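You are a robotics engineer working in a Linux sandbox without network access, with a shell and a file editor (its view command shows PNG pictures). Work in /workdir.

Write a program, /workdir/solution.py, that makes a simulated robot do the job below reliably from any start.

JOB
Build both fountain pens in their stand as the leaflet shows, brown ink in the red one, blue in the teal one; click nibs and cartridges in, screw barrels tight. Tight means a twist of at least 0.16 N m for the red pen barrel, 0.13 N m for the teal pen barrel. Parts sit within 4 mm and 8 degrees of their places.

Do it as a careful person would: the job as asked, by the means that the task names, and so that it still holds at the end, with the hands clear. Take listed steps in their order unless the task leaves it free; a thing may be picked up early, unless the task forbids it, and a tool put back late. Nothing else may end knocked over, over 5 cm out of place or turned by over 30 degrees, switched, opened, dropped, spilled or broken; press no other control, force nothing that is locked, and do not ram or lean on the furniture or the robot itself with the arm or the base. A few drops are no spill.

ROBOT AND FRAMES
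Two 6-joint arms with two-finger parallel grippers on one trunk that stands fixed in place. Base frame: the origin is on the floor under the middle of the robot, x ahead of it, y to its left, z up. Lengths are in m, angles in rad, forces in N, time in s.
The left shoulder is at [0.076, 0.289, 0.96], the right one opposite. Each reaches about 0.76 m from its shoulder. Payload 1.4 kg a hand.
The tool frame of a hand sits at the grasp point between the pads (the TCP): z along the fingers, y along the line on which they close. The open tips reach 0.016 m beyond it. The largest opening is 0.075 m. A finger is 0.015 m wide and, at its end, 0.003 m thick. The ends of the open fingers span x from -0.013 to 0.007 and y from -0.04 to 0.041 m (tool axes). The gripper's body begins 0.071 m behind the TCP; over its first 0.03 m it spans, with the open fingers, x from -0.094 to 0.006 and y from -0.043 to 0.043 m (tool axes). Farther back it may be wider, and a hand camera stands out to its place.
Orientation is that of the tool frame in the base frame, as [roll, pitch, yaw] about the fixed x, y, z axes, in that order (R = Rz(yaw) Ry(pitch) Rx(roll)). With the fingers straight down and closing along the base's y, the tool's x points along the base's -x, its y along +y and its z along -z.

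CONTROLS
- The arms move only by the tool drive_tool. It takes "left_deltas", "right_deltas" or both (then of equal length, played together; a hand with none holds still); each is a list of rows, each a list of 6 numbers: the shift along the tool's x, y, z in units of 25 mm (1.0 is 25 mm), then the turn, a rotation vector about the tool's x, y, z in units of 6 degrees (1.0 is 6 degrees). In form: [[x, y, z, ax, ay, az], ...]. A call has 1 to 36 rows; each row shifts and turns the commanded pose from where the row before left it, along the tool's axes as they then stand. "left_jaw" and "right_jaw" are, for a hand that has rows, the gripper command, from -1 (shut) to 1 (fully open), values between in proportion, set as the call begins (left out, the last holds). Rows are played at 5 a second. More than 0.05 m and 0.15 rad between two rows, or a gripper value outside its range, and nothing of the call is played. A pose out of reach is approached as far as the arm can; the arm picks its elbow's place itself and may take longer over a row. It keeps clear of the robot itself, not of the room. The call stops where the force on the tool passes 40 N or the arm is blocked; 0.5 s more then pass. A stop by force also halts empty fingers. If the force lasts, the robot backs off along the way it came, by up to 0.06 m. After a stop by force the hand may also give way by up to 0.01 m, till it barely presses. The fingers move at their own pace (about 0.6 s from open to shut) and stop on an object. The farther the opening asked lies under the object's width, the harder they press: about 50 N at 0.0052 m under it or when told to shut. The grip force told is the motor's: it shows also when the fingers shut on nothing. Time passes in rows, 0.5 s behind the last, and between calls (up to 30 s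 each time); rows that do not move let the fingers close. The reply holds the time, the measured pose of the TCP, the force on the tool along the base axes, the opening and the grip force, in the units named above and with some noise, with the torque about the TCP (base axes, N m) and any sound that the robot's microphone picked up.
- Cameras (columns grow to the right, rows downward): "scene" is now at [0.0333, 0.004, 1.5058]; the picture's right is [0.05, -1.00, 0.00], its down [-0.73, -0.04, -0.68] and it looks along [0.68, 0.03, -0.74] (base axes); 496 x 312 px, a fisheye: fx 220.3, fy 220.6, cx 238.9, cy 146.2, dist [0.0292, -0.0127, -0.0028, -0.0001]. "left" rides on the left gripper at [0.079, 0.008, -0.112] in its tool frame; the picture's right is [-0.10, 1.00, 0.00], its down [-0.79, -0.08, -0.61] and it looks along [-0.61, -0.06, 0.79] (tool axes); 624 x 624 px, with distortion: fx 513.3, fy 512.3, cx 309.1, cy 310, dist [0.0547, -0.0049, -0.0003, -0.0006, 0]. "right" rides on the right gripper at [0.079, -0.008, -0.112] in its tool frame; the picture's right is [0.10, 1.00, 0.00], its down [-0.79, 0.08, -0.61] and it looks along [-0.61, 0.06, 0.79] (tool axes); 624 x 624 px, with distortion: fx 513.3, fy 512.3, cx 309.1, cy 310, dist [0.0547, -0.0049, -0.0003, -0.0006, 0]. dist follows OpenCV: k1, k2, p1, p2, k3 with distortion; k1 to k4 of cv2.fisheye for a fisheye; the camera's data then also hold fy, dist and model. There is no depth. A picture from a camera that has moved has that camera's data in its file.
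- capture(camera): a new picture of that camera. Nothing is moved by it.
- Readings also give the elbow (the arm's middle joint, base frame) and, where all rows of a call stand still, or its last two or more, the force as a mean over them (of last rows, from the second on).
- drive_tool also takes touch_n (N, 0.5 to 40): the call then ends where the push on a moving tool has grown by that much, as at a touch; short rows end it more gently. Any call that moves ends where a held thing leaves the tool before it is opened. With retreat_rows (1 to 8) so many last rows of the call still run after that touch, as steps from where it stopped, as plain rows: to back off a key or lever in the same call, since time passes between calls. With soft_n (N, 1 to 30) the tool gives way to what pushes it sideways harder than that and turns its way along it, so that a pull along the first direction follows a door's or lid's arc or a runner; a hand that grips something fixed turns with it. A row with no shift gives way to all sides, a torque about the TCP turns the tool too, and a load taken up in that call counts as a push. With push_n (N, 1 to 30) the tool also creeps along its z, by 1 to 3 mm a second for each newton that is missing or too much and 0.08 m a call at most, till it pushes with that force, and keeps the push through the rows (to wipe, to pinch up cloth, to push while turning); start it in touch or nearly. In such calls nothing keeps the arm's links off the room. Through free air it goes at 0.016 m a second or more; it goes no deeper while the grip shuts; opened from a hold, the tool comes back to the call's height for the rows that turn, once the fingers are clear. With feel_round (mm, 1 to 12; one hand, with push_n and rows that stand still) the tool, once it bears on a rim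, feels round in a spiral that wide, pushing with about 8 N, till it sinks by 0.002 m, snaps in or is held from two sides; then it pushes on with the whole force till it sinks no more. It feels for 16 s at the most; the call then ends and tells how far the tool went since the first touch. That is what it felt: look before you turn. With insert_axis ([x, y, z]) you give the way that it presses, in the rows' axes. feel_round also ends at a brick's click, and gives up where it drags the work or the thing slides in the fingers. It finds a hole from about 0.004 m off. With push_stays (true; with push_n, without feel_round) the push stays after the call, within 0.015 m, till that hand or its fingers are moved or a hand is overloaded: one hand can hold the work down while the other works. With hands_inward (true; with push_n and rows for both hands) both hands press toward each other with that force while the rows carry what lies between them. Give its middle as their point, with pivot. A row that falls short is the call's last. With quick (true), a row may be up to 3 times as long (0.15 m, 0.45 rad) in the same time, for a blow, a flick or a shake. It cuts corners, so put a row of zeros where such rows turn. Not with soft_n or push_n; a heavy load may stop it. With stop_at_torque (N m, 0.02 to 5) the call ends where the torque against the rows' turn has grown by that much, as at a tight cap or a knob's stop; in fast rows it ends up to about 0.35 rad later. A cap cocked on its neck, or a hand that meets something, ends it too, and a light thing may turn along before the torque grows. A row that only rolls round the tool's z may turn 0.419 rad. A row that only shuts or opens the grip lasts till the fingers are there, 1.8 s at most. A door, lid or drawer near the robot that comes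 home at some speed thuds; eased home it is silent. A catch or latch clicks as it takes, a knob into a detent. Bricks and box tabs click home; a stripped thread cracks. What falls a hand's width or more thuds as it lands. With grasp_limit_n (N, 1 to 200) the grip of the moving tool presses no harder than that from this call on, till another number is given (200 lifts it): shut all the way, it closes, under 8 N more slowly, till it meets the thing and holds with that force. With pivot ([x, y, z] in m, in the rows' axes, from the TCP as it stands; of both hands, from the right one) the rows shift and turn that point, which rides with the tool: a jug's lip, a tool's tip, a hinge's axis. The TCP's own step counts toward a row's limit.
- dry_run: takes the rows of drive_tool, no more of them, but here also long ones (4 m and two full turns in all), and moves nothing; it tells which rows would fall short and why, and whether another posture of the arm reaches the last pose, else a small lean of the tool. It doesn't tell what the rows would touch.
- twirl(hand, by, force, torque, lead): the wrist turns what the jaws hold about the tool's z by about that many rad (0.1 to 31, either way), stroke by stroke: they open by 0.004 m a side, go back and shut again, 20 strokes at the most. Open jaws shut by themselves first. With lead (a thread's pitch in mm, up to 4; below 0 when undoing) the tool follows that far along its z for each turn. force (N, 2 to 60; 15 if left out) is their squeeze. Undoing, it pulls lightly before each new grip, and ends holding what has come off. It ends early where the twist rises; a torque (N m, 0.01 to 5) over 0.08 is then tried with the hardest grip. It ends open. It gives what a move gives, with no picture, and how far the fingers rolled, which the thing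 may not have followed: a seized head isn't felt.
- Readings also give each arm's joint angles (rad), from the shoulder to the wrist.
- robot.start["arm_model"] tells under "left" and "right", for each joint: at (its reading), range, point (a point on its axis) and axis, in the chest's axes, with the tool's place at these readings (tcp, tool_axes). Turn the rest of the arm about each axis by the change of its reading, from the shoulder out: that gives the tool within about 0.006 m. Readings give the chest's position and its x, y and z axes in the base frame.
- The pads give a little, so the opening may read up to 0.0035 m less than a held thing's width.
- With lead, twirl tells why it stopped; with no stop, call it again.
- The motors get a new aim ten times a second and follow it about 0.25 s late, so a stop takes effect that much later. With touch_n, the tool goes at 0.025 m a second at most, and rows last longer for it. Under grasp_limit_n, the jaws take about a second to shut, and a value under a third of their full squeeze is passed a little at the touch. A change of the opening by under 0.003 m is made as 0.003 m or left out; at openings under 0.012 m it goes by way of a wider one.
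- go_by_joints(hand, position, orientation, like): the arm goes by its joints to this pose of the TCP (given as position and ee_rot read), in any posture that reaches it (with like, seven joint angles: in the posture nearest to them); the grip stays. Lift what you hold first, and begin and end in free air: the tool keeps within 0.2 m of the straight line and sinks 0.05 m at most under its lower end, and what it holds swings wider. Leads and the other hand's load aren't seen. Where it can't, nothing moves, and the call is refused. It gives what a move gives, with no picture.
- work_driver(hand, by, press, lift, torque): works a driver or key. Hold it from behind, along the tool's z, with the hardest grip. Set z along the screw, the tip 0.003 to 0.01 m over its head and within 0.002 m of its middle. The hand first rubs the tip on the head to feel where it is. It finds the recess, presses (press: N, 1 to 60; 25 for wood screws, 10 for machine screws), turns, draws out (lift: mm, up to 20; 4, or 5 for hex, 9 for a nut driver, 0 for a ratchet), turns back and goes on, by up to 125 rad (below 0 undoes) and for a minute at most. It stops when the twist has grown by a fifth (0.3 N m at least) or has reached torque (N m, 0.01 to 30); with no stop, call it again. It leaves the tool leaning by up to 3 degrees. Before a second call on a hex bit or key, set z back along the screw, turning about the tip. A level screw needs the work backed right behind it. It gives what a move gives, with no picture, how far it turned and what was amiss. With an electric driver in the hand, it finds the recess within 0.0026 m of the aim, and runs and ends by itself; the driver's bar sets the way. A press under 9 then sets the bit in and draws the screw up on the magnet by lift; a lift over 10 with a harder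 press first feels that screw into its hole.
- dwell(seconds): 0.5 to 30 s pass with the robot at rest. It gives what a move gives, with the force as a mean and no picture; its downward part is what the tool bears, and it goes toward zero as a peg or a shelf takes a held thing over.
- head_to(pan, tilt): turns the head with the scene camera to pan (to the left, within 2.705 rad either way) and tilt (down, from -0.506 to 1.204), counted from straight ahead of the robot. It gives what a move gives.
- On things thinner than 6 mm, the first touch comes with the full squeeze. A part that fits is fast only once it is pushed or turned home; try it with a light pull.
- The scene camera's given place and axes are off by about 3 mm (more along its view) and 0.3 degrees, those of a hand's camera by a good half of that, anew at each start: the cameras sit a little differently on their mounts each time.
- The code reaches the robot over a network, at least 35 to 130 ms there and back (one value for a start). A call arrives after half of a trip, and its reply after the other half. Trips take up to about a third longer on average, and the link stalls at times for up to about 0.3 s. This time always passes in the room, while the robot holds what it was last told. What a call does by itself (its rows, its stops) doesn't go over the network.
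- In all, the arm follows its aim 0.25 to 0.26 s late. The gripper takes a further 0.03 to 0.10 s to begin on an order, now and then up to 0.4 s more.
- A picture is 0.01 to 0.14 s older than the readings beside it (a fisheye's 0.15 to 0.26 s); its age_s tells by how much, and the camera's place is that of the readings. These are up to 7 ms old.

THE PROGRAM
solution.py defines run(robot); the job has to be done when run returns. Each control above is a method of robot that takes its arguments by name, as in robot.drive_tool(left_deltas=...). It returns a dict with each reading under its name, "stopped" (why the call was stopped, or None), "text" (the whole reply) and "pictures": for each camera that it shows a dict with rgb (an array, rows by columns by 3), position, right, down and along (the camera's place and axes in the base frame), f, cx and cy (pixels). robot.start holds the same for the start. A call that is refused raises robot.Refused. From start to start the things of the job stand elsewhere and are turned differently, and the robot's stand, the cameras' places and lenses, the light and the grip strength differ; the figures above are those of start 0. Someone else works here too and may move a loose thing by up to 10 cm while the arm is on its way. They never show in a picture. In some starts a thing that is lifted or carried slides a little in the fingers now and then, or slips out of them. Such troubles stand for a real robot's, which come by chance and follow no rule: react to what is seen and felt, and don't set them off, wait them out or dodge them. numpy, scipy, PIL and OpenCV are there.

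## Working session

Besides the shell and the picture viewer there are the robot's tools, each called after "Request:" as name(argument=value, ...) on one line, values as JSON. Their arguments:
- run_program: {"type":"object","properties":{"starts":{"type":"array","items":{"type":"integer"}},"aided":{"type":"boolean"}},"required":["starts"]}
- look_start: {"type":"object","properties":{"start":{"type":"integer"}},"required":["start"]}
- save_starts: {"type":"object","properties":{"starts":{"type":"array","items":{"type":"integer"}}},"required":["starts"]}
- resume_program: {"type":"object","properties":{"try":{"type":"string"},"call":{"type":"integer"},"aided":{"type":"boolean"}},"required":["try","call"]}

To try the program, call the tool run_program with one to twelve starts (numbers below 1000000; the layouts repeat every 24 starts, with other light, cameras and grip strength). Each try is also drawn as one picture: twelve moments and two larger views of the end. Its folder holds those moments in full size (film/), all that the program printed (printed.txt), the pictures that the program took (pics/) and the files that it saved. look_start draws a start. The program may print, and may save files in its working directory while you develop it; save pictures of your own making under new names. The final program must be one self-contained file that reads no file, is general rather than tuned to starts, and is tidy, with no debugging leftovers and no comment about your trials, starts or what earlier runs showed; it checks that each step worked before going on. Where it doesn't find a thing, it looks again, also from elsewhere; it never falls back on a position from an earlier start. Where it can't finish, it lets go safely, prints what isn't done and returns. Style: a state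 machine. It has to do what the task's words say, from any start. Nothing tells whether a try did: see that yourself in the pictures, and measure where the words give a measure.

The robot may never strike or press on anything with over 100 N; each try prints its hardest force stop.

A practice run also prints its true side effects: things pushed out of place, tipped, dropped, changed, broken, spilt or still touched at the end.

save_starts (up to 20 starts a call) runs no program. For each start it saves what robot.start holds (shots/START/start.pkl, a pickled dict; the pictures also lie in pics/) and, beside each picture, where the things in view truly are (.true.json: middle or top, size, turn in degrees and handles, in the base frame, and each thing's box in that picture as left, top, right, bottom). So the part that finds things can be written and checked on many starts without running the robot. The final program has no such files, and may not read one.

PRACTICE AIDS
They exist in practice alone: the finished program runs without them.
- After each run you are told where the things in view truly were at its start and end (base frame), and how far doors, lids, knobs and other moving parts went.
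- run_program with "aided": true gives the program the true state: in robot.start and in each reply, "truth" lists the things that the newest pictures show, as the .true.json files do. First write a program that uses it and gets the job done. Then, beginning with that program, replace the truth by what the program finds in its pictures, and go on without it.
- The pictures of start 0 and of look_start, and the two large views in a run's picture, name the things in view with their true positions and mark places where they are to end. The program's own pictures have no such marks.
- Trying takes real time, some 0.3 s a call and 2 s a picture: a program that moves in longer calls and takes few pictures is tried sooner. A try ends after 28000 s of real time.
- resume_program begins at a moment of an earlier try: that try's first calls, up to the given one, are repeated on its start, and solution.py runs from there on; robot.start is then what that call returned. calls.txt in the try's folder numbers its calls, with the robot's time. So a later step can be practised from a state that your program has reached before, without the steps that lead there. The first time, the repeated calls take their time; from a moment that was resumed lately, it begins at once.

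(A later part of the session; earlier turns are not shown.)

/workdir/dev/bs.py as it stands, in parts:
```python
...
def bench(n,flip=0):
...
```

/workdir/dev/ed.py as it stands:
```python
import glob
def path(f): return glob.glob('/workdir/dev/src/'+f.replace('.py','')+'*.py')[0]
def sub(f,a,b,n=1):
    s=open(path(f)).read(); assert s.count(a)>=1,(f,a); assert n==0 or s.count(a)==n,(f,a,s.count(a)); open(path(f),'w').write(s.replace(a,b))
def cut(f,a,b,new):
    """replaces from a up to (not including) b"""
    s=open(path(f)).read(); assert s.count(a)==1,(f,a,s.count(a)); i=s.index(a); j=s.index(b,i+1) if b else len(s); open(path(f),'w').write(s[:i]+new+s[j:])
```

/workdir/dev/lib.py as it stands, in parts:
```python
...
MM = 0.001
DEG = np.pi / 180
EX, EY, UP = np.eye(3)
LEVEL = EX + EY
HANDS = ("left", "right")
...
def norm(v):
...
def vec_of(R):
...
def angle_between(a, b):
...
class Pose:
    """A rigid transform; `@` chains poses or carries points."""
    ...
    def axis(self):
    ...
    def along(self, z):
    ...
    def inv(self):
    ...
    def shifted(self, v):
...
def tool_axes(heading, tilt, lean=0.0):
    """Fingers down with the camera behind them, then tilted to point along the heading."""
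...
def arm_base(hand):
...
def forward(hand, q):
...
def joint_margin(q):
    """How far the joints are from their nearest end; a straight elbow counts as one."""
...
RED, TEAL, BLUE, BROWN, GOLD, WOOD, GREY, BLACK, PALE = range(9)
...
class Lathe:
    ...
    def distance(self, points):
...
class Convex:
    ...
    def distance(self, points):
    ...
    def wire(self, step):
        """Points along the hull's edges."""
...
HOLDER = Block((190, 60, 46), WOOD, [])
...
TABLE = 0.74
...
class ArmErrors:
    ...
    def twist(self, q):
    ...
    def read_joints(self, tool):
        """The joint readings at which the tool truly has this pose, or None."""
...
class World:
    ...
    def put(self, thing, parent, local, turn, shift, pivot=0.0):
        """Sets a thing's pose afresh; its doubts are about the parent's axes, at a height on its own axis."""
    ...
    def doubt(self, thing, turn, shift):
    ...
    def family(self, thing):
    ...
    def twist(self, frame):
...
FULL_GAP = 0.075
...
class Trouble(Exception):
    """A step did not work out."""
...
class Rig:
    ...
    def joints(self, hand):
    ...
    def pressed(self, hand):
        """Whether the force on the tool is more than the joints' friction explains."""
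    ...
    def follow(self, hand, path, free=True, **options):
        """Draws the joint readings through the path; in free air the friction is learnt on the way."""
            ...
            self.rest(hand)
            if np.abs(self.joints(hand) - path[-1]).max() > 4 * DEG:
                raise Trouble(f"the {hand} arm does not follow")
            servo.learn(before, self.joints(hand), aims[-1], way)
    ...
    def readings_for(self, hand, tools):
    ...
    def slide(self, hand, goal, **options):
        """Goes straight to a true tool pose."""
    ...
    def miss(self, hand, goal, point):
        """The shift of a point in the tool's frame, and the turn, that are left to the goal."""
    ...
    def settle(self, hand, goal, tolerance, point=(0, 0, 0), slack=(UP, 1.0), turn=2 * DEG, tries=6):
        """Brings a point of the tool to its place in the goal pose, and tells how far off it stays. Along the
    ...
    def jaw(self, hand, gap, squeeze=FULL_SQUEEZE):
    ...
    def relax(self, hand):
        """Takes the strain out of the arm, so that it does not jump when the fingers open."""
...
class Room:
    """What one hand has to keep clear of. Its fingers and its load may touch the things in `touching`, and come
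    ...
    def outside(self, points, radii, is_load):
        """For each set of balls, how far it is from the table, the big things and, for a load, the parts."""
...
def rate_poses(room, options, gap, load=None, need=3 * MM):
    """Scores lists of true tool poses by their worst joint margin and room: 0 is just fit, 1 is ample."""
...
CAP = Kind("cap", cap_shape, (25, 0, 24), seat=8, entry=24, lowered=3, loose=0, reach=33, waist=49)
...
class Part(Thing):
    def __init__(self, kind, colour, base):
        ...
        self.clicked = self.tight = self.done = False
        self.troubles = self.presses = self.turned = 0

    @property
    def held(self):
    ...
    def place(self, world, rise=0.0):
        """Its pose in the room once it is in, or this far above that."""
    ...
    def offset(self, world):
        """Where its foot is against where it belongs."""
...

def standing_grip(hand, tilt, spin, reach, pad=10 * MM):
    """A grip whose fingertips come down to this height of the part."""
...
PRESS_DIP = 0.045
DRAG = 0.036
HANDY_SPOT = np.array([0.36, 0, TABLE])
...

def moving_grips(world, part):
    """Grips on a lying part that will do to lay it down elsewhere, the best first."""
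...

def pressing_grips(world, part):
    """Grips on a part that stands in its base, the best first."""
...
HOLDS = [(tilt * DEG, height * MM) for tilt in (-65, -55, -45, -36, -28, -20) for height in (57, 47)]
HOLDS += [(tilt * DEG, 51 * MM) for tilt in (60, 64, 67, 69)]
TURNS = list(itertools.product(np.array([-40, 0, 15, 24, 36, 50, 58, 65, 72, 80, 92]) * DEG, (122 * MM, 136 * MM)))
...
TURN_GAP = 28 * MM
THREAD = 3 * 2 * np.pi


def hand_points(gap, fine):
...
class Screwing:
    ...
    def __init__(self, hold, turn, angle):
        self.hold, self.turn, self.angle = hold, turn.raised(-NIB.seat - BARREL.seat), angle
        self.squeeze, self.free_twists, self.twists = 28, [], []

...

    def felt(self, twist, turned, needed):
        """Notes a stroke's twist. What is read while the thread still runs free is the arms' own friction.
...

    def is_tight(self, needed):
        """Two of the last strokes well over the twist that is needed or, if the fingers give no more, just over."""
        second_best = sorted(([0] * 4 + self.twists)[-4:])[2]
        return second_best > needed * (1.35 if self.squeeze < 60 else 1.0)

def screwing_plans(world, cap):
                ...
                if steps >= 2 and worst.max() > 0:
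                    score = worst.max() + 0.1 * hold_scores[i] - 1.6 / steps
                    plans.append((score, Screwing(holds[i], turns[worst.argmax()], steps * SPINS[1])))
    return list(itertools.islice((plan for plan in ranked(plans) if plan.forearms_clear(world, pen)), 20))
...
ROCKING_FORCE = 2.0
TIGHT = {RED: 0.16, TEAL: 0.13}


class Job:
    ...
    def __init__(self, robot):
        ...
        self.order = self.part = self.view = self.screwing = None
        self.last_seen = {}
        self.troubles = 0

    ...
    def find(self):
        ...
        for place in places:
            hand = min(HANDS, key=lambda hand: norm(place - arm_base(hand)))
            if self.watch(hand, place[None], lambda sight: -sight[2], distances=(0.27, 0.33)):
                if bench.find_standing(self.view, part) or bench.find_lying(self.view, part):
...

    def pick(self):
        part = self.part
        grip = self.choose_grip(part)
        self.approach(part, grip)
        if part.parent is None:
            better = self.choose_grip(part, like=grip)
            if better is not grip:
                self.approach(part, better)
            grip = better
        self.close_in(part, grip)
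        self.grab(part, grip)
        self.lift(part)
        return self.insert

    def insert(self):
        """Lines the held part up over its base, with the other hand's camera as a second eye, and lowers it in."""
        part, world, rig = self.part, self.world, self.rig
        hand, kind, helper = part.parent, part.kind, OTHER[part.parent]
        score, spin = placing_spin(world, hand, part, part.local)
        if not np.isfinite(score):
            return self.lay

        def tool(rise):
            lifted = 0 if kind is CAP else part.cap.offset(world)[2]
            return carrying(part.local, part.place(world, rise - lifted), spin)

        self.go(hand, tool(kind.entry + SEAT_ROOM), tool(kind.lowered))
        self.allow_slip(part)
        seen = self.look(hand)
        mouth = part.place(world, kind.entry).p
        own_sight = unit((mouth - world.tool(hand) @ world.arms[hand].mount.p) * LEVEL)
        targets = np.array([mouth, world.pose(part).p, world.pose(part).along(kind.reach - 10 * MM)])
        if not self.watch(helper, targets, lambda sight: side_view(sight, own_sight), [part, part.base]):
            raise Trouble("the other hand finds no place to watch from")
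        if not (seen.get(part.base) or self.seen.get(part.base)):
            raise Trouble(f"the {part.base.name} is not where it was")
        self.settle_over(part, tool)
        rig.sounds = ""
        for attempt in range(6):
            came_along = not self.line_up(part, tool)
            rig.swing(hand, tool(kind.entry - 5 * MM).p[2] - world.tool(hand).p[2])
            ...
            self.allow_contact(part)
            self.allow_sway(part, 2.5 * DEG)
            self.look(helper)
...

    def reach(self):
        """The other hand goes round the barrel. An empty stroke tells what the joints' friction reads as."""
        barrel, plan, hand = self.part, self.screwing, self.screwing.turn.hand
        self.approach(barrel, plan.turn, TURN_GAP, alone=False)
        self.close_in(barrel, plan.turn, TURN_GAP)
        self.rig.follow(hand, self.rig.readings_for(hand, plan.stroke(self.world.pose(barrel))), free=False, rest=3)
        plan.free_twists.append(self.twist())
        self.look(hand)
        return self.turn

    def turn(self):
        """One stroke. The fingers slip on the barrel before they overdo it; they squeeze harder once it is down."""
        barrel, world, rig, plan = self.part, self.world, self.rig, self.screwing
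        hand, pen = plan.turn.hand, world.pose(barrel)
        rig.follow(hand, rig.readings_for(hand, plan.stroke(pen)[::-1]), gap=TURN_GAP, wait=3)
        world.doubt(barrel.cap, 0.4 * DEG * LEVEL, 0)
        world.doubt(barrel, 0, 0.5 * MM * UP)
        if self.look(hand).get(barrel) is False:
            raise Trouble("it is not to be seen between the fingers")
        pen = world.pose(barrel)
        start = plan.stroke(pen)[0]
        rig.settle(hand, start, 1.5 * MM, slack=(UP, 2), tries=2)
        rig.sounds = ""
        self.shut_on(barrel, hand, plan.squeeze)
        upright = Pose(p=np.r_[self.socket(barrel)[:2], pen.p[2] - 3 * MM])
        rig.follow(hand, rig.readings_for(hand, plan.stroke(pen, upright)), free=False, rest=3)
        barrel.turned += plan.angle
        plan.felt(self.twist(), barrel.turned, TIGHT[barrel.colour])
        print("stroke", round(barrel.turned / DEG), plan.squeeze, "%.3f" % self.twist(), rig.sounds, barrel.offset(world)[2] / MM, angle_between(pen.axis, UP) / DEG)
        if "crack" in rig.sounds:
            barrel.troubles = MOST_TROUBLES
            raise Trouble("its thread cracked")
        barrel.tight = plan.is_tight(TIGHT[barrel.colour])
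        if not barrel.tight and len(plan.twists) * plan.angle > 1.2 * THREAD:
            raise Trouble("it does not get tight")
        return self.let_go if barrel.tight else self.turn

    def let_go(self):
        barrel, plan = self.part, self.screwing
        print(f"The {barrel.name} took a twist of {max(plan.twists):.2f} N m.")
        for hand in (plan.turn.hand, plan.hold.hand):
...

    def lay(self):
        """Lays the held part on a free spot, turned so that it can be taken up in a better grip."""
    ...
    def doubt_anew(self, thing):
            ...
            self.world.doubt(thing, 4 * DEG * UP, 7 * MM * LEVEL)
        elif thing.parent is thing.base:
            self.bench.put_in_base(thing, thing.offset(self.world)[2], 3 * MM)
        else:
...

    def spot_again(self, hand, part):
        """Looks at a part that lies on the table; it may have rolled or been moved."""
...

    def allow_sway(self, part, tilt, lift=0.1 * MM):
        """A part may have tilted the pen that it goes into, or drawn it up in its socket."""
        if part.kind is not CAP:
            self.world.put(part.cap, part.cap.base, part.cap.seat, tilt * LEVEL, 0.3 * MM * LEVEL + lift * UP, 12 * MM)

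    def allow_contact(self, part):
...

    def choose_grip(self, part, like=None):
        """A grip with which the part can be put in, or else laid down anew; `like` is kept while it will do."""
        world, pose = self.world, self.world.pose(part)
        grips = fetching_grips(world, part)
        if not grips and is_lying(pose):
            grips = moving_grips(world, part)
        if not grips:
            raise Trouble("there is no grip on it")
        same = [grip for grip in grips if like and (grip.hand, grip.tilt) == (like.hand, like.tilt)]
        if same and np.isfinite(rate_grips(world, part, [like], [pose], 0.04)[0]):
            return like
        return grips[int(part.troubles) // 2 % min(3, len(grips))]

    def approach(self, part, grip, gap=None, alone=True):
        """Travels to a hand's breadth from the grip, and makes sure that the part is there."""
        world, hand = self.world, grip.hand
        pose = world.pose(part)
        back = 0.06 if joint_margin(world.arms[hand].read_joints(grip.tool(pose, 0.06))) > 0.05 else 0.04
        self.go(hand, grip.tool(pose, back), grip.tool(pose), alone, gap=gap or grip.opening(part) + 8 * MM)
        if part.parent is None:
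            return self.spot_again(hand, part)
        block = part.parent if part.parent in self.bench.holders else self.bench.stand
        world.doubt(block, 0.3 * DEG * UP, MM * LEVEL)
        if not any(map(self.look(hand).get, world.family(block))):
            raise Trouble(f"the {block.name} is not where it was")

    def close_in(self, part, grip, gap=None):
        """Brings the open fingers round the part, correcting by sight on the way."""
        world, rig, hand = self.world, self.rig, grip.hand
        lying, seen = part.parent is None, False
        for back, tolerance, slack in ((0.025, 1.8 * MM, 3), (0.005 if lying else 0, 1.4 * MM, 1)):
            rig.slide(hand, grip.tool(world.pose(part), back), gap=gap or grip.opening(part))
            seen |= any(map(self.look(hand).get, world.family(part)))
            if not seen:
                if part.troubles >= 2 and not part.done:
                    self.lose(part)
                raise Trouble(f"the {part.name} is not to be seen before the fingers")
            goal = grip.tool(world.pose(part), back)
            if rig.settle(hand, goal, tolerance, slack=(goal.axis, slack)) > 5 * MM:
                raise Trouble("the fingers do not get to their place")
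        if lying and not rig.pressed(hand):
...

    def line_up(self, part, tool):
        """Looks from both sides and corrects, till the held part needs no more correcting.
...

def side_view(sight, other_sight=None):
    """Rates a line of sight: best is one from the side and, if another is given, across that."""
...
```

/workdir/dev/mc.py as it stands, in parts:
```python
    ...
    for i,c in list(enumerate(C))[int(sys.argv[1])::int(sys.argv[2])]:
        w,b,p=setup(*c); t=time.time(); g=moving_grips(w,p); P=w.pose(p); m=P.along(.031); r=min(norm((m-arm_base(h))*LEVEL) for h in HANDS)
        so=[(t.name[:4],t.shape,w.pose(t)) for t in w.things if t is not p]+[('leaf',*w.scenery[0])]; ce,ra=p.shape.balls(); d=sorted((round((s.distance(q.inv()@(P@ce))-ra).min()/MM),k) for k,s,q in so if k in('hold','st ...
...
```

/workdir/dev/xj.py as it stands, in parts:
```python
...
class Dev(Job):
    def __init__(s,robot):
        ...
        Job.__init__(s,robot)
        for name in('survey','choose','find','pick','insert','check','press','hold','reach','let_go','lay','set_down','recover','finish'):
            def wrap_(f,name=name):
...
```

```bash
cd /workdir/dev; cat > e1.py <<'E'
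from ed import *
cut('h_','def moving_grips','def pressing_grips','''def rate_moving_grips(world, part):
    """Scores and grips on a lying part that will do to lay it down elsewhere."""
    found = best_grips(world, part, STEEP_TILTS, 0.04)
    if not any(score > 0.4 for score, grip in found):
        found = best_grips(world, part, AWKWARD_TILTS, 0.04, awkward=True)
    return [(score - 0.5 * abs(np.cos(grip.tilt)), grip) for score, grip in found]


def freeing_shifts(world, holder, part):
    """Small shifts of a holder after which a part that lies beside it offers a grip, the best first."""
    pose, rated = holder.local, []
    room = Room(world, HANDS[0], world.family(holder), without_other_arm=True)
    foot = pose @ (HOLDER.wire(0.02) * LEVEL + 0.012 * UP)
    for shift in HOLDER_SHIFT * np.array([EX, -EX, EY, -EY]) @ pose.R.T:
        if room.outside((foot + shift)[None], 0, True)[0] > 3 * MM:
            holder.local = pose.shifted(shift)
            rated += [(score, shift) for score, grip in rate_moving_grips(world, part)]
    holder.local = pose
    return ranked(rated)


def holder_grips(world, holder):
    """Hands and their poses across a holder, the best first."""
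    tools = [holder.local @ Pose(tool_axes(heading, tilt * DEG), (x, 0, HOLDER.height - 2 * MM))
             for heading in (0, np.pi) for tilt in (0, 20, 40) for x in (0, -0.07, 0.07)]
    options = [[tool, tool.shifted(0.05 * UP)] for tool in tools]
    return ranked((score, (hand, tool)) for hand in HANDS for score, tool in zip(
        rate_poses(Room(world, hand, without_other_arm=True), options, FULL_GAP, need=MM), tools))


''')
sub('h_','DRAG = 0.036','HOLDER_SHIFT = 0.038')
# screwing
sub('h_','''HOLDS += [(tilt * DEG, 51 * MM) for tilt in (60, 64, 67, 69)]''','''HOLDS += [(tilt * DEG, height * MM) for tilt in (60, 64, 67, 69, 71) for height in (51, 56)]''')
sub('h_','''score = worst.max() + 0.1 * hold_scores[i] - 1.6 / steps
''','''may_brake = holds[i].tilt > 0 and holds[i].height > 55 * MM
                    score = worst.max() + 0.1 * hold_scores[i] - 1.6 / steps - 0.35 * may_brake
''')
sub('h_','self.squeeze, self.free_twists, self.twists = 28, [], []','self.squeeze, self.twists = 28, []')
cut('h_','    def felt(','    def is_tight','''    def felt(self, barrel, twist):
        """Notes a stroke's twist. What is read while the thread still runs free is the arms' own friction.
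        If the fingers slip too soon on the seated barrel, they squeeze harder next time."""
        barrel.turned += self.angle
        if barrel.turned < 0.88 * THREAD:
            barrel.free_twists.append(twist)
            return
        self.twists.append(twist - np.median(barrel.free_twists[-9:]))
        if (self.twists[-1] > 0.08 or barrel.turned > 1.1 * THREAD) and max(self.twists[-2:]) < 1.5 * TIGHT[barrel.colour]:
            self.squeeze += 5

''')
sub('h_','def is_tight(self, needed):','def is_tight(self, barrel):')
sub('h_','return second_best > needed * (','return second_best > TIGHT[barrel.colour] * (')
sub('h_','''THREAD = 3 * 2 * np.pi
''','''THREAD = 3 * 2 * np.pi
TIGHT = {RED: 0.16, TEAL: 0.13}
''')
sub('j_','''TIGHT = {RED: 0.16, TEAL: 0.13}
''','')
sub('f2','''        self.troubles = self.presses = self.turned = 0
''','''        self.troubles = self.presses = self.turned = 0
        self.free_twists = []
''')
cut('j_','    def pick(self)','    def insert(self)','''    def pick(self):
        part = self.part
        grip = self.choose_grip(part)
        if grip:
            self.approach(part, grip)
        if grip and part.parent is None:
            first, grip = grip, self.choose_grip(part, like=grip)
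            if grip not in (first, None):
                self.approach(part, grip)
        if not grip:
            return self.make_room
        self.close_in(part, grip)
        self.grab(part, grip)
        self.lift(part)
        return self.insert

    def make_room(self):
        """Looks closely at a part that seems to offer no grip. If it lies too near a holder, draws that aside."""
        part, world, rig = self.part, self.world, self.rig
        middle = world.pose(part).along(part.shape.length / 2)
        hand = nearest_hand(middle)
        part.troubles += 0.5
        if part.parent is None and self.watch(hand, middle[None], view_from_above, distances=(0.2, 0.25, 0.3)):
            self.spot_again(hand, part)
        if self.choose_grip(part):
            return self.choose
        holder = min(self.bench.holders, key=lambda holder: HOLDER.distance(holder.local.inv() @ middle[None]))
        grips = holder_grips(world, holder) if part.parent is None and holder not in self.drawn_aside else []
        shifts = grips and freeing_shifts(world, holder, part)
        if not shifts:
            raise Trouble("there is no grip on it")
        hand, tool = grips[0]
        on_holder = holder.local.inv() @ tool
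        self.go(hand, tool.shifted(0.05 * UP), tool, gap=FULL_GAP)
        self.look_over(hand, holder)
        rig.settle(hand, (holder.local @ on_holder).shifted(0.035 * UP), 1.5 * MM, slack=(UP, 4))
        rig.slide(hand, holder.local @ on_holder)
        rig.jaw(hand, 0)
        if abs(rig.gap(hand) - HOLDER.size[1]) > 6 * MM:
            raise Trouble("the fingers missed the holder")
        self.drawn_aside.append(holder)
        rig.slide(hand, world.tool(hand).shifted(shifts[0]), free=False)
        rig.relax(hand)
        rig.jaw(hand, FULL_GAP)
        holder.local = holder.local.shifted(shifts[0])
        self.back_off(hand, upward=True)
        return self.survey

''')
sub('j_','''        self.last_seen = {}
''','''        self.last_seen, self.drawn_aside = {}, []
''')
sub('j_','''            hand = min(HANDS, key=lambda hand: norm(place - arm_base(hand)))
            if self.watch(hand, place[None], lambda sight: -sight[2], distances=(0.27, 0.33)):''','''            if self.watch(nearest_hand(place), place[None], view_from_above, distances=(0.27, 0.33)):''')
sub('j_','''def side_view(sight''','''def nearest_hand(point):
    return min(HANDS, key=lambda hand: norm(point - arm_base(hand)))


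def view_from_above(sight):
    return -sight[2]


def side_view(sight''')
cut('j_','    def choose_grip','    def line_up','''    def choose_grip(self, part, like=None):
        """A grip with which the part can be put in, or else laid down anew; `like` is kept while it will do."""
        world, pose = self.world, self.world.pose(part)
        grips = fetching_grips(world, part)
        if not grips and is_lying(pose):
            grips = ranked(rate_moving_grips(world, part))
        same = [grip for grip in grips if like and (grip.hand, grip.tilt) == (like.hand, like.tilt)]
        if same and np.isfinite(rate_grips(world, part, [like], [pose], 0.04)[0]):
            return like
        return grips[int(part.troubles) // 2 % min(3, len(grips))] if grips else None

    def approach(self, part, grip, gap=None, alone=True):
        """Travels to a hand's breadth from the grip, and makes sure that the part is there."""
        world, hand = self.world, grip.hand
        pose = world.pose(part)
        back = 0.06 if joint_margin(world.arms[hand].read_joints(grip.tool(pose, 0.06))) > 0.05 else 0.04
        self.go(hand, grip.tool(pose, back), grip.tool(pose), alone, gap=gap or grip.opening(part) + 8 * MM)
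        if part.parent is None:
            self.spot_again(hand, part)
        else:
            self.look_over(hand, part.parent if part.parent in self.bench.holders else self.bench.stand)

    def close_in(self, part, grip, gap=None):
        """Brings the open fingers round the part, correcting by sight on the way."""
        world, rig, hand = self.world, self.rig, grip.hand
        lying, seen, gap = part.parent is None, False, gap or grip.opening(part)
        last = hover(grip.tool(world.pose(part)), gap) if lying else 0
        for back, tolerance, slack in ((0.025, 1.8 * MM, 3), (last, 1.4 * MM, 1)):
            rig.slide(hand, grip.tool(world.pose(part), back), gap=gap)
            seen |= any(map(self.look(hand).get, world.family(part)))
            if not seen:
                if part.troubles >= 2 and not part.done:
                    self.lose(part)
                raise Trouble(f"the {part.name} is not to be seen before the fingers")
            goal = grip.tool(world.pose(part), back)
            if rig.settle(hand, goal, tolerance, slack=(goal.axis, slack)) > 5 * MM:
                raise Trouble("the fingers do not get to their place")
        if lying and not rig.pressed(hand):
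            rig.slide(hand, grip.tool(world.pose(part), -0.003), free=False)

''')
sub('j_','''    def spot_again(self''','''    def look_over(self, hand, block):
        """Makes sure that the stand or a holder is where it was."""
        self.world.doubt(block, 0.3 * DEG * UP, MM * LEVEL)
        if not any(map(self.look(hand).get, self.world.family(block))):
            raise Trouble(f"the {block.name} is not where it was")

    def spot_again(self''')
sub('h_','''def standing_grip''','''def hover(tool, gap):
    """How far back from a pose the open fingers stay clear of the table."""
    tips = FINGERTIP + gap / 2 * EY
    lowest = (tool @ np.vstack([tips, tips * [1, -1, 1]]))[:, 2].min()
    return max(5 * MM, (lowest - TABLE - 2 * MM) / tool.axis[2])


def standing_grip''')
cut('j_','    def reach(self)','    def lay(self)','''    def reach(self):
        """The other hand goes round the barrel."""
        self.approach(self.part, self.screwing.turn, TURN_GAP, alone=False)
        self.close_in(self.part, self.screwing.turn, TURN_GAP)
        return self.turn

    def turn(self):
        """One stroke. The fingers slip on the barrel before they overdo it; they squeeze harder once it is down."""
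        barrel, world, rig, plan = self.part, self.world, self.rig, self.screwing
        hand, pen = plan.turn.hand, world.pose(barrel)
        rig.sounds = ""
        self.shut_on(barrel, hand, plan.squeeze)
        upright = Pose(p=np.r_[self.socket(barrel)[:2], pen.p[2] - 3 * MM])
        rig.follow(hand, rig.readings_for(hand, plan.stroke(pen, upright)), free=False, rest=3)
        plan.felt(barrel, self.twist())
        print("stroke", round(barrel.turned / DEG), plan.squeeze, "%.3f" % self.twist(), rig.sounds, barrel.offset(world)[2] / MM, angle_between(pen.axis, UP) / DEG, barrel.cap.offset(world)[2] / MM)
        if "crack" in rig.sounds:
            barrel.troubles = MOST_TROUBLES
            raise Trouble("its thread cracked")
        barrel.tight = plan.is_tight(barrel)
        if not barrel.tight and len(plan.twists) * plan.angle > 1.2 * THREAD:
            raise Trouble("it does not get tight")
        return self.let_go if barrel.tight else self.turn_back

    def turn_back(self):
        """The open fingers go back round the barrel for the next stroke."""
        barrel, world, rig, plan = self.part, self.world, self.rig, self.screwing
        hand = plan.turn.hand
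        rig.follow(hand, rig.readings_for(hand, plan.stroke(world.pose(barrel))[::-1]), gap=TURN_GAP, wait=3)
        world.doubt(barrel.cap, 0.4 * DEG * LEVEL, 0.4 * MM * UP)
        world.doubt(barrel, 0, 0.4 * MM * UP)
        if self.look(hand).get(barrel) is False:
            raise Trouble("it is not to be seen between the fingers")
        rig.settle(hand, plan.stroke(world.pose(barrel))[0], 1.5 * MM, slack=(UP, 2), tries=2)
        return self.turn

    def let_go(self):
        barrel, plan = self.part, self.screwing
        print(f"The {barrel.name} took a twist of {max(plan.twists):.2f} N m.")
        for hand in (plan.turn.hand, plan.hold.hand):
            self.rig.relax(hand)
        for hand in (plan.turn.hand, plan.hold.hand):
            self.rig.jaw(hand, TURN_GAP)
            self.back_off(hand)
        self.allow_sway(barrel.cap, 1.5 * DEG, MM)
        self.bench.put_in_base(barrel, 0.0, 2 * MM)
        return self.check

''')
sub('j_','''        elif thing.parent is thing.base:
''','''        elif thing.done:
            self.allow_sway(thing.cap, 2 * DEG, 3 * MM)
        elif thing.parent is thing.base:
''')
sub('j_','''    def allow_sway(self, part, tilt, lift=0.1 * MM):
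        """A part may have tilted the pen that it goes into, or drawn it up in its socket."""
        if part.kind is not CAP:
            self.world.put(part.cap, part.cap.base, part.cap.seat, tilt * LEVEL, 0.3 * MM * LEVEL + lift * UP, 12 * MM)
''','''    def allow_sway(self, cap, tilt, lift=0.1 * MM):
        """The pen on this cap may have been tilted, or drawn up in its socket."""
        if cap.done:
            self.world.put(cap, cap.base, cap.seat, tilt * LEVEL, 0.3 * MM * LEVEL + lift * UP, 12 * MM)
''')
sub('j_','self.allow_sway(part, ','self.allow_sway(part.cap, ',2)
sub('e_','''            if np.abs(self.joints(hand) - path[-1]).max() > 4 * DEG:
''','''            miss = forward(hand, self.joints(hand)).inv() @ forward(hand, path[-1])
            if norm(miss.p) > 0.025 or norm(vec_of(miss.R)) > 6 * DEG:
''')
E
python3 e1.py; ./mk.sh; sed -i "s/'find','pick',/'find','pick','make_room',/" xj.py; sed -i 's/moving_grips(w,p)/ranked(rate_moving_grips(w,p))/' mc.py; python3 -m pyflakes lib.py 2>/dev/null | head; python3 pl3.py 17 11 22 & python3 pl3.py 15 0 3 7; wait; cat bj.sh; ls y*.py
```

```text
15 | l-36/90@57,r80/70@64,70(20) | r-36/270@57,l80/0@64,50(20)
17 | l69/330@51,r80/100@64,20(8) | l69/300@51,r65/100@64,50(20)
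 0 | l-28/90@57,r80/90@50,70(20) | r-36/270@57,l80/0@64,40(20)
no holder L
11 | l69/270@51,r65/80@64,60(20) | r-28/270@57,l80/340@50,70(20)
22 | l-36/100@57,r80/100@64,90(20) | r-36/290@57,l80/20@64,80(20)
 3 | r-45/290@57,l72/0@50,70(20) | l-36/90@57,r80/90@50,40(20)
 7 | l-36/70@57,r80/90@50,100(20) | l-36/90@57,r80/100@64,100(20)
#!/bin/bash
cd /workdir/dev; ./mk.sh; cat lib.py xj.py "$@" log.py > ../solution.py; python3 -m py_compile ../solution.py; rm -rf ../__pycache__
y1.py
y2.py
y20.py
y30.py
y31.py
```

```bash
cd /workdir/dev; ./bj.sh; cp -r src src_034
```

```text
(no output)
```

Request:
run_program(starts=[19,16,13,23], aided=true)

```text
start 19: the program ran to its end; ended at 1985 s after 965 calls; force stops 0; side effects: none; picture: runs/034_start19/film.png
truly, at the start (base frame, m): pen stand middle [0.45, 0.055, 0.756], turned 77.0 degrees; red desk pen cap middle [0.523, 0.32, 0.794], turned 11.0 degrees; teal desk pen cap middle [0.484, -0.123, 0.794], turned 6.0 degrees; red nib section middle [0.625, -0.132, 0.748], turned -178.0 degrees; brown ink cartridge middle [0.434, -0.128, 0.793], turned 6.0 degrees; teal nib section middle [0.584, 0.066, 0.748], turned 67.0 degrees; blue ink cartridge middle [0.474, 0.31, 0.793], turned 11.0 degrees; teal pen barrel middle [0.533, -0.117, 0.823], turned 6.0 degrees; pen part holder middle [0.459, -0.125, 0.772], turned 6.0 degrees; pen part holder middle [0.499, 0.315, 0.772], turned 11.0 degrees; pen leaflet middle [0.724, 0.1, 0.873], turned -90.0 degrees
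truly, at the end (base frame, m): pen stand middle [0.45, 0.055, 0.756], turned 77.0 degrees; red pen barrel middle [0.44, 0.011, 0.857], turned 3.0 degrees; teal pen barrel middle [0.46, 0.098, 0.857], turned -54.0 degrees; pen part holder middle [0.499, 0.315, 0.772], turned 11.0 degrees; pen part holder middle [0.459, -0.126, 0.772], turned 6.0 degrees
1 troubles; Both pens are built.

start 16: the program ran to its end; ended at 1724 s after 726 calls; force stops 0; side effects: none; picture: runs/034_start16/film.png
truly, at the start (base frame, m): pen stand middle [0.405, 0.037, 0.756], turned 43.0 degrees; red desk pen cap middle [0.45, 0.284, 0.794], turned -15.0 degrees; teal desk pen cap middle [0.423, -0.119, 0.794], turned 4.0 degrees; red nib section middle [0.641, -0.152, 0.748], turned -109.0 degrees; brown ink cartridge middle [0.373, -0.122, 0.793], turned 4.0 degrees; red pen barrel middle [0.498, 0.27, 0.823], turned -15.0 degrees; teal nib section middle [0.521, 0.169, 0.748], turned 38.0 degrees; blue ink cartridge middle [0.401, 0.297, 0.793], turned -15.0 degrees; teal pen barrel middle [0.473, -0.116, 0.823], turned 4.0 degrees; pen part holder middle [0.398, -0.12, 0.772], turned 4.0 degrees; pen part holder middle [0.425, 0.29, 0.772], turned -15.0 degrees; pen leaflet middle [0.674, 0.1, 0.873], turned -90.0 degrees
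truly, at the end (base frame, m): pen stand middle [0.405, 0.037, 0.756], turned 43.0 degrees; red desk pen cap middle [0.372, 0.006, 0.778], turned 6.0 degrees; teal desk pen cap middle [0.438, 0.068, 0.778], turned 6.0 degrees; red nib section middle [0.64, -0.116, 0.748], turned -103.0 degrees; red pen barrel middle [0.498, 0.27, 0.823], turned -18.0 degrees; teal nib section middle [0.438, 0.068, 0.8], turned 71.0 degrees; teal pen barrel middle [0.438, 0.068, 0.857], turned -1.0 degrees; pen part holder middle [0.425, 0.29, 0.772], turned -15.0 degrees; pen part holder middle [0.398, -0.12, 0.772], turned 4.0 degrees
7 troubles; Not done: red nib section, brown cartridge, red barrel

start 13: the program ran to its end; ended at 1955 s after 1017 calls; force stops 0; side effects: none; picture: runs/034_start13/film.png
truly, at the start (base frame, m): pen stand middle [0.483, -0.077, 0.756], turned -21.0 degrees; teal desk pen cap middle [0.548, -0.213, 0.794], turned 7.0 degrees; red nib section middle [0.635, -0.209, 0.748], turned -7.0 degrees; brown ink cartridge middle [0.498, -0.219, 0.793], turned 7.0 degrees; red pen barrel middle [0.595, 0.152, 0.823], turned -20.0 degrees; teal nib section middle [0.542, 0.049, 0.748], turned 98.0 degrees; teal pen barrel middle [0.597, -0.207, 0.823], turned 7.0 degrees; pen part holder middle [0.523, -0.216, 0.772], turned 7.0 degrees; pen part holder middle [0.525, 0.178, 0.772], turned -20.0 degrees
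truly, at the end (base frame, m): pen stand middle [0.483, -0.077, 0.756], turned -21.0 degrees; red desk pen cap middle [0.442, -0.061, 0.778], turned -20.0 degrees; teal desk pen cap middle [0.525, -0.094, 0.778], turned 6.0 degrees; red nib section middle [0.635, -0.209, 0.748], turned -7.0 degrees; brown ink cartridge middle [0.498, -0.219, 0.793], turned 7.0 degrees; red pen barrel middle [0.597, 0.156, 0.823], turned -42.0 degrees; teal nib section middle [0.525, -0.094, 0.8], turned -143.0 degrees; teal pen barrel middle [0.525, -0.094, 0.857], turned -18.0 degrees; pen part holder middle [0.523, -0.216, 0.772], turned 7.0 degrees; pen part holder middle [0.525, 0.181, 0.772], turned -19.0 degrees
4 troubles; Not done: red nib section, brown cartridge, red barrel

start 23: the program ran to its end; ended at 2415 s after 998 calls; force stops 0; side effects: none; picture: runs/034_start23/film.png
truly, at the start (base frame, m): pen stand middle [0.364, -0.018, 0.756], turned 177.0 degrees; red desk pen cap middle [0.421, 0.241, 0.794], turned 1.0 degrees; teal desk pen cap middle [0.398, -0.168, 0.794], turned -8.0 degrees; red nib section middle [0.503, -0.199, 0.748], turned -20.0 degrees; brown ink cartridge middle [0.349, -0.161, 0.793], turned -8.0 degrees; red pen barrel middle [0.471, 0.242, 0.823], turned 1.0 degrees; teal nib section middle [0.355, 0.133, 0.748], turned 173.0 degrees; blue ink cartridge middle [0.371, 0.241, 0.793], turned 1.0 degrees; teal pen barrel middle [0.448, -0.175, 0.823], turned -8.0 degrees; pen part holder middle [0.373, -0.164, 0.772], turned -8.0 degrees; pen part holder middle [0.396, 0.241, 0.772], turned 1.0 degrees; pen leaflet middle [0.624, 0.0, 0.873], turned -90.0 degrees
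truly, at the end (base frame, m): pen stand middle [0.365, -0.018, 0.756], turned 177.0 degrees; red desk pen cap middle [0.409, -0.02, 0.778], turned -1.0 degrees; teal desk pen cap middle [0.32, -0.016, 0.778], turned 51.0 degrees; red nib section middle [0.409, -0.02, 0.8], turned 122.0 degrees; red pen barrel middle [0.409, -0.02, 0.857], turned 30.0 degrees; teal nib section middle [0.32, -0.016, 0.8], turned 107.0 degrees; teal pen barrel middle [0.32, -0.016, 0.857], turned 51.0 degrees; pen part holder middle [0.396, 0.241, 0.772], turned 1.0 degrees; pen part holder middle [0.374, -0.164, 0.772], turned -8.0 degrees
6 troubles; Both pens are built.
```

```bash
cd /workdir/dev; cat tr.sh; for s in 19 16 13 23; do echo "--- $s"; grep -v "^  look\|^    \|^stroke\|^press\|^lined\|^lowered\|^check" ../runs/034_start$s/trace.txt | sed 's/  call / /; s/ cpu.*//; s/ t [0-9]*//; s/ section//' | tr '\n' ';' | sed 's/== //g' | cut -c1-2600; echo; done
```

```text
#!/bin/bash
# tr.sh RUN [width] : the trace without looks and routine lines; repeated failures are folded
python3 - "$1" "${2:-300}" <<'P'
import sys,re,glob
f=glob.glob('/workdir/runs/%s/trace.txt'%sys.argv[1])[0]; W=int(sys.argv[2]); L=[]; look=0
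for l in open(f):
    l=l.rstrip().replace(' section','').replace('cartridge','ink')
    m=re.match(r'  look (\d+)',l)
    if m: look=int(m[1]); continue
    if l.startswith('    ') and 'File' not in l or re.match(r'== (survey|recover|check|let_go)|The .* is in',l): continue
    m=re.match(r'== (\w+) (.*?) +call (\d+)',l)
    if m: L.append('%s %s @%s #%d'%(m[1],m[2],m[3],look+1)); continue
    if not L: L.append('')
    m=re.match(r'press (\d+)',l)
    if m: L[-1]+=' '+m[1]+('*' if 'snap' in l else ''); continue
    m=re.match(r'stroke \d+ (\d+) (\S+)',l)
    if m: L[-1]+=' %d'%round(100*float(m[2]))+('!' if 'crack' in l else ''); continue
    l=re.sub(r'^(red|teal|brown|blue) \w+: ','!',l); l=re.sub(r'^check \w+ \w+','ck',l).replace('lowered','lo').replace('True','T').replace('False','F').replace('None','-')
    l=re.sub(r'-?\d+\.\d*',lambda m:'%.0f'%float(m[0]) if abs(float(m[0]))>9 else '%.1f'%float(m[0]) if abs(float(m[0]))>.2 or not l.startswith('plan') else '%.0f'%(1000*float(m[0])),l) if 'twist' not in l else l
    L[-1]+=' ; '+re.sub(r' +',' ',l)
prev=None;k=0
for l in L:
    key=re.sub(r'[@#]\d+','',l)
    if key==prev: k+=1; continue
    if k: print('   (x%d more)'%k); k=0
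    print(l[:W]); prev=key
if k: print('   (x%d more)'%k)
P
--- 19
survey  2;pick teal cap 8;insert teal cap 24;check teal cap 50;The teal cap is in.;pick red cap 52;insert red cap 69;check red cap 102;The red cap is in.;pick teal nib 104;teal nib: the teal nib section is not to be seen before the fingers;recover teal nib 112;survey teal nib 115;pick teal nib 120;insert teal nib 144;check teal nib 170;press teal nib 172;check teal nib 200;The teal nib is in.;pick red nib 201;insert red nib 219;lay red nib 219;pick red nib 233;insert red nib 257;lay red nib 257;pick red nib 270;insert red nib 292;check red nib 319;press red nib 321;check red nib 345;The red nib is in.;pick blue cartridge 347;insert blue cartridge 364;press blue cartridge 445;check blue cartridge 454;The blue cartridge is in.;pick brown cartridge 456;insert brown cartridge 472;press brown cartridge 499;check brown cartridge 509;The brown cartridge is in.;pick teal barrel 511;insert teal barrel 526;check teal barrel 569;hold teal barrel 571;plan left -45.0 80.0 0.057 72.0 110.0 0.04999999999999999 100.0;reach teal barrel 589;let_go teal barrel 716;The teal barrel took a twist of 0.20 N m.;check teal barrel 722;The teal barrel is in.;pick red barrel 724;insert red barrel 739;check red barrel 764;hold red barrel 766;plan right -36.0 290.0 0.057 80.0 20.0 0.064 70.0;reach red barrel 786;let_go red barrel 945;The red barrel took a twist of 0.32 N m.;check red barrel 951;The red barrel is in.;finish  953;recover  953;Both pens are built.;

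--- 16
survey  2;pick teal cap 8;insert teal cap 25;check teal cap 45;The teal cap is in.;pick red cap 47;insert red cap 63;check red cap 87;The red cap is in.;pick teal nib 89;insert teal nib 104;check teal nib 131;press teal nib 133;check teal nib 160;The teal nib is in.;pick red nib 161;red nib: the right arm was stopped (stopped in row 9 (right hand): the held thing left the tool; the commanded pose is now the measured one);recover red nib 180;survey red nib 186;find red nib 193;pick red nib 206;make_room red nib 206;red nib: there is no grip on it;recover red nib 210;survey red nib 216;find red nib 224;pick red nib 236;make_room red nib 236;red nib: there is no grip on it;recover red nib 240;survey red nib 246;find red nib 253;pick red nib 265;make_room red nib 265;red nib: there is no grip on it;recover red nib 269;survey red nib 275;find red nib 283;pick red nib 295;make_room red nib 295;red nib: there is no grip on it;recover red nib 299;survey red nib 305;find red nib 312;pick red nib 324;make_room red nib 324;red nib: there is no grip on it;recover red nib 328;survey red nib 334;find red nib 342;red nib: it is nowhere to be seen;recover red nib 429;survey red nib 435;pick blue cartridge 441;insert blue cartridge 455;press blue cartridge 488;check blue cartridge 500;The blue cartridge is in.;pick teal barrel 502;insert teal barrel 515;check teal barrel 576;hold teal barrel 578;plan left -55.0 90.0 0.057 65.0 110.0 0.064 100.0;reach teal barrel 597;let_go teal barrel 707;The teal barrel took a twist of 0.25 N m.;check teal barrel 713;The teal barrel is in.;finish  714;recover  714;Not done: red nib, brown cartridge, red barrel;

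--- 13
survey  2;pick teal cap 8;insert teal cap 24;check teal cap 45;The teal cap is in.;pick red cap 47;insert red cap 64;check red cap 83;The red cap is in.;pick teal nib 85;insert teal nib 98;lay teal nib 98;pick teal nib 112;insert teal nib 132;check teal nib 179;press teal nib 181;check teal nib 211;The teal nib is in.;find red nib 212;red nib: it is nowhere to be seen;recover red nib 293;survey red nib 299;find red nib 305;red nib: it is nowhere to be seen;recover red nib 388;survey red nib 394;find red nib 400;red nib: it is nowhere to be seen;recover red nib 485;survey red nib 491;pick blue cartridge 497;insert blue cartridge 524;press blue cartridge 560;check blue cartridge 568;press blue cartridge 569;check blue cartridge 593;The blue cartridge is in.;pick teal barrel 594;insert teal barrel 610;check teal barrel 626;hold teal barrel 628;plan right -28.0 270.0 0.057 92.0 300.0 0.064 29.999999999999996;reach teal barrel 642;let_go teal barrel 916;The teal barrel took a twist of 0.20 N m.;check teal barrel 922;teal barrel: it is tight, but not down;recover teal barrel 924;survey teal barrel 930;check teal barrel 938;hold teal barrel 941;plan left 69.0 260.0 0.051000000000000004 72.0 90.0 0.064 80.0;reach teal barrel 968;let_go teal barrel 992;The teal barrel took a twist of 0.28 N m.;check teal barrel 998;The teal barrel is in.;finish  1000;recover  1000;Not done: red nib, brown cartridge, red barrel;

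--- 23
survey  2;pick red cap 8;insert red cap 20;check red cap 36;The red cap is in.;pick teal cap 38;insert teal cap 56;check teal cap 93;The teal cap is in.;pick red nib 94;make_room red nib 94;pick red nib 100;red nib: it is not where it was;recover red nib 104;survey red nib 110;pick red nib 117;make_room red nib 117;pick red nib 122;red nib: it is not where it was;recover red nib 127;survey red nib 130;pick red nib 134;make_room red nib 134;pick red nib 139;red nib: it is not where it was;recover red nib 144;survey red nib 147;pick red nib 151;make_room red nib 151;pick red nib 155;red nib: it is not where it was;recover red nib 158;survey red nib 161;pick red nib 165;make_room red nib 165;pick red nib 170;insert red nib 193;lay red nib 193;red nib: it is not where it was;recover red nib 207;survey red nib 210;pick red nib 215;insert red nib 230;lay red nib 230;pick red nib 242;insert red nib 262;check red nib 285;press red nib 287;check red nib 308;The red nib is in.;pick teal nib 309;insert teal nib 327;check teal nib 349;press teal nib 351;check teal nib 377;The teal nib is in.;pick brown cartridge 378;insert brown cartridge 392;press brown cartridge 436;check brown cartridge 446;The brown cartridge is in.;pick blue cartridge 448;insert blue cartridge 460;press blue cartridge 479;check blue cartridge 491;The blue cartridge is in.;pick red barrel 493;insert red barrel 510;check red barrel 556;hold red barrel 558;plan left -55.0 70.0 0.057 50.0 100.0 0.064 100.0;reach red barrel 573;let_go red barrel 708;The red barrel took a twist of 0.25 N m.;check red barrel 714;The red barrel is in.;pick teal barrel 715;insert teal barrel 729;check teal barrel 761;hold teal barrel 763;plan left -55.0 59.99999999999999 0.057 50.0 90.0 0.064 100.0;reach teal barrel 778;teal barrel: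 the right arm was stopped (stopped in row 11 (right hand): the held thing left the tool; the commanded pose is now the measured one);recover teal barrel 913;survey teal barrel 919;check teal barrel 927;hold teal barrel 930;plan left -55.0 70.0 0.047 50.0 90.0 0.064 100.0;reach teal barrel 947;let_go teal barrel 979;The teal barrel took a twist of 0.21 N m.;check teal barrel 985;The teal barrel is in.;finish  986;recover  986;Both pens are built.;
```

```bash
cd /workdir/dev; cat st.py | head -60; cat cl.py; ./tr.sh 034_start16 | grep -n "red nib" | head -8; awk '/== pick red nib/{f=1} f{print; n++} n>22{exit}' ../runs/034_start16/trace.txt | cut -c1-150
```

```text
"""state(run,n) -> world, bench, view, as before look n; truth(run,n)"""
import os,pickle,functools,glob
os.environ['OMP_NUM_THREADS']='1'
from lib import *
import data
np.set_printoptions(precision=2,suppress=True,linewidth=170)
@functools.lru_cache(4)
def _load(run):
    f=f'/workdir/runs/{run}/states.pkl'
    return pickle.load(open(f,'rb')),data.load(run)
def count(run): return sorted(n for n,s in _load(run)[0].items() if 'pic' in s)
def state(run,n):
    S,(L,shots)=_load(run); s=S[n]
    w=World({h:Pose(*a[4]) for h,a in s['arms'].items()}); b=Bench(w); w.cov=s['cov'].copy()
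    for h,(v,q,lash,gap,m,k) in s['arms'].items():
        a=w.arms[h]; a.set(v.copy()); a.q=q; a.lash=lash; a.gap=gap; a.mount_known=k
    N={p.name:p for p in b.parts}; N.update(stand=b.stand,holder0=b.holders[0],holder1=b.holders[1],peg0=Thing('peg',PEG),peg1=Thing('peg',PEG))
    for p in b.parts:
        p.slot=s['slots'][p.name]; p.done,p.clicked,p.troubles,i=s['parts'][p.name]; p.holder=None if i is None else b.holders[i]
    for name,parent,loc,piv,slot in s['things']:
        t=N[name]; t.parent=N.get(parent,parent); t.local=Pose(*loc); t.pivot=piv; t.slot=slot; w.things.append(t)
    w.scenery=[(LEAFLET,Pose(*p)) for p in s['scenery']]
    b.N=N; b.part=N.get(s['part']); b.call=s['call']
    if 'pic' not in s: return w,b,None
    sh=shots[s['pic']]; v=View(sh['cam'],data.rgb(sh)); b.shot=sh
    sc=[x for x in shots[:s['pic']] if x['cam']=='scene']; b.overview=View('scene',data.rgb(sc[-1]))
    return w,b,v
TN={'cap':'desk pen cap','nib section':'nib section','cartridge':'ink cartridge','barrel':'pen barrel'}
def truth(run,n,name):
    """latest truth of a part or 'pen stand' at look n: centre, yaw, tilt, age in pictures"""
    S,(L,shots)=_load(run); i=S[n]['pic']
    c,_,k=name.partition(' '); name=c+' '+TN[k] if k in TN else name
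    for j in range(i,-1,-1):
        for t in shots[j]['truth'] or []:
            if t['name']==name: return np.array(t['centre']),t['yaw'],t['tilt'],i-j
def overlay(w,v,label=''):
    im=np.clip(v.image[:,:,::-1],0,255).astype(np.uint8).copy(); e=w.edges(v,w.things)
    if len(e):
        sh,f=v.find_edges(e,2.0)
        for u,d,k in zip(e.uv,sh,f): cv2.circle(im,tuple(np.round(u*8).astype(int)),6,(0,255,0) if k and abs(d)<1.3 else (255,0,255),-1,cv2.LINE_AA,3)
    im=im[::-1,::-1].copy(); cv2.putText(im,label,(5,25),0,0.8,(0,255,255),2); return im
class Replay(Job):
    def __init__(s,w,b,v):
        s.world=w; s.bench=b; s.part=b.part; s.last_seen={}
        s.rig=type('R',(),dict(gap=lambda _,h:w.arms[h].gap,picture=lambda _,h:v))()
def relook(run,n):
    w,b,v=state(run,n); j=Replay(w,b,v); return w,b,v,j.look(v.camera)
"""cl.py RUN a b [hand]: compact list of calls"""
import sys,data,numpy as np
np.set_printoptions(precision=1,suppress=True,linewidth=170)
L,_=data.load(sys.argv[1]); L=[l for l in L if l[0]!='note']
for i in range(int(sys.argv[2]),min(len(L),int(sys.argv[3])+1)):
    n,k,r=L[i]
    if n=='capture': print(i,'cap',k['camera']); continue
    h='left' if 'left_deltas' in k or k.get('hand')=='left' else 'right'
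    if len(sys.argv)>4 and h!=sys.argv[4]: continue
    t=r['text']; note=t[:t.find('t:')].strip()[:110] if len(sys.argv)>5 or 'reach' in t or 'short' in t or r.get('stopped') else ''
    print(i,n[:5],h[0],len(k.get(h+'_deltas',[])),'q',np.degrees(np.delete(r[h+'_joint angles'],2)),'p',(np.array(r[h+'_position'])*1e3).round(),'F',np.array(r[h+'_ft_force']).round(),'g%.1f'%(r[h+'_finger_gap']*1e3),r.get('heard') or '',note)
8:pick red nib @161 #38 ; !the right arm was stopped (stopped in row 9 (right hand): the held thing left the tool; the commanded pose is now the measured one)
9:find red nib @193 #42
10:pick red nib @206 #45
11:make_room red nib @206 #45 ; !there is no grip on it
12:find red nib @224 #47
13:pick red nib @236 #49
14:make_room red nib @236 #49 ; !there is no grip on it
15:find red nib @253 #51
== pick red nib section  call 161 t 253 cpu 22
  look 38 r d [-0.1  0.2 -0.3] 
  look 39 r d [-0.1 -0.1 -0.7] 
  look 40 r d [-0.2 -1.2 -1.1] rednib:88
  look 41 r d [-0.3 -0.2 -1.3] rednib:86
red nib section: the right arm was stopped (stopped in row 9 (right hand): the held thing left the tool; the commanded pose is now the measured one)
== recover red nib section  call 180 t 293 cpu 35
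== survey red nib section  call 186 t 302 cpu 35
== find red nib section  call 193 t 324 cpu 35
  look 42 l d [-2.   0.7  2.3] sta:98 teabar:80 redcap:90 hol:100 brocar:96 teanib:91
  look 43 r d [-0.2 -0.1  0. ] 
  look 44 r d [-0.5 -0.3 -0.5] teabar:41
== pick red nib section  call 206 t 348 cpu 37
== make_room red nib section  call 206 t 348 cpu 40
  look 45 r d [-0.3  0.4  0.2] rednib:60
  look 46 r d [-0.  -0.1  0.1] 
red nib section: there is no grip on it
== recover red nib section  call 210 t 355 cpu 70
== survey red nib section  call 216 t 393 cpu 70
== find red nib section  call 224 t 415 cpu 70
  look 47 l d [-0.9  0.5  0.4] sta:98 redcap:81 hol:100 teabar:100
  look 48 r d [-0.5 -0.1 -0.5] teabar:46
== pick red nib section  call 236 t 438 cpu 71
```

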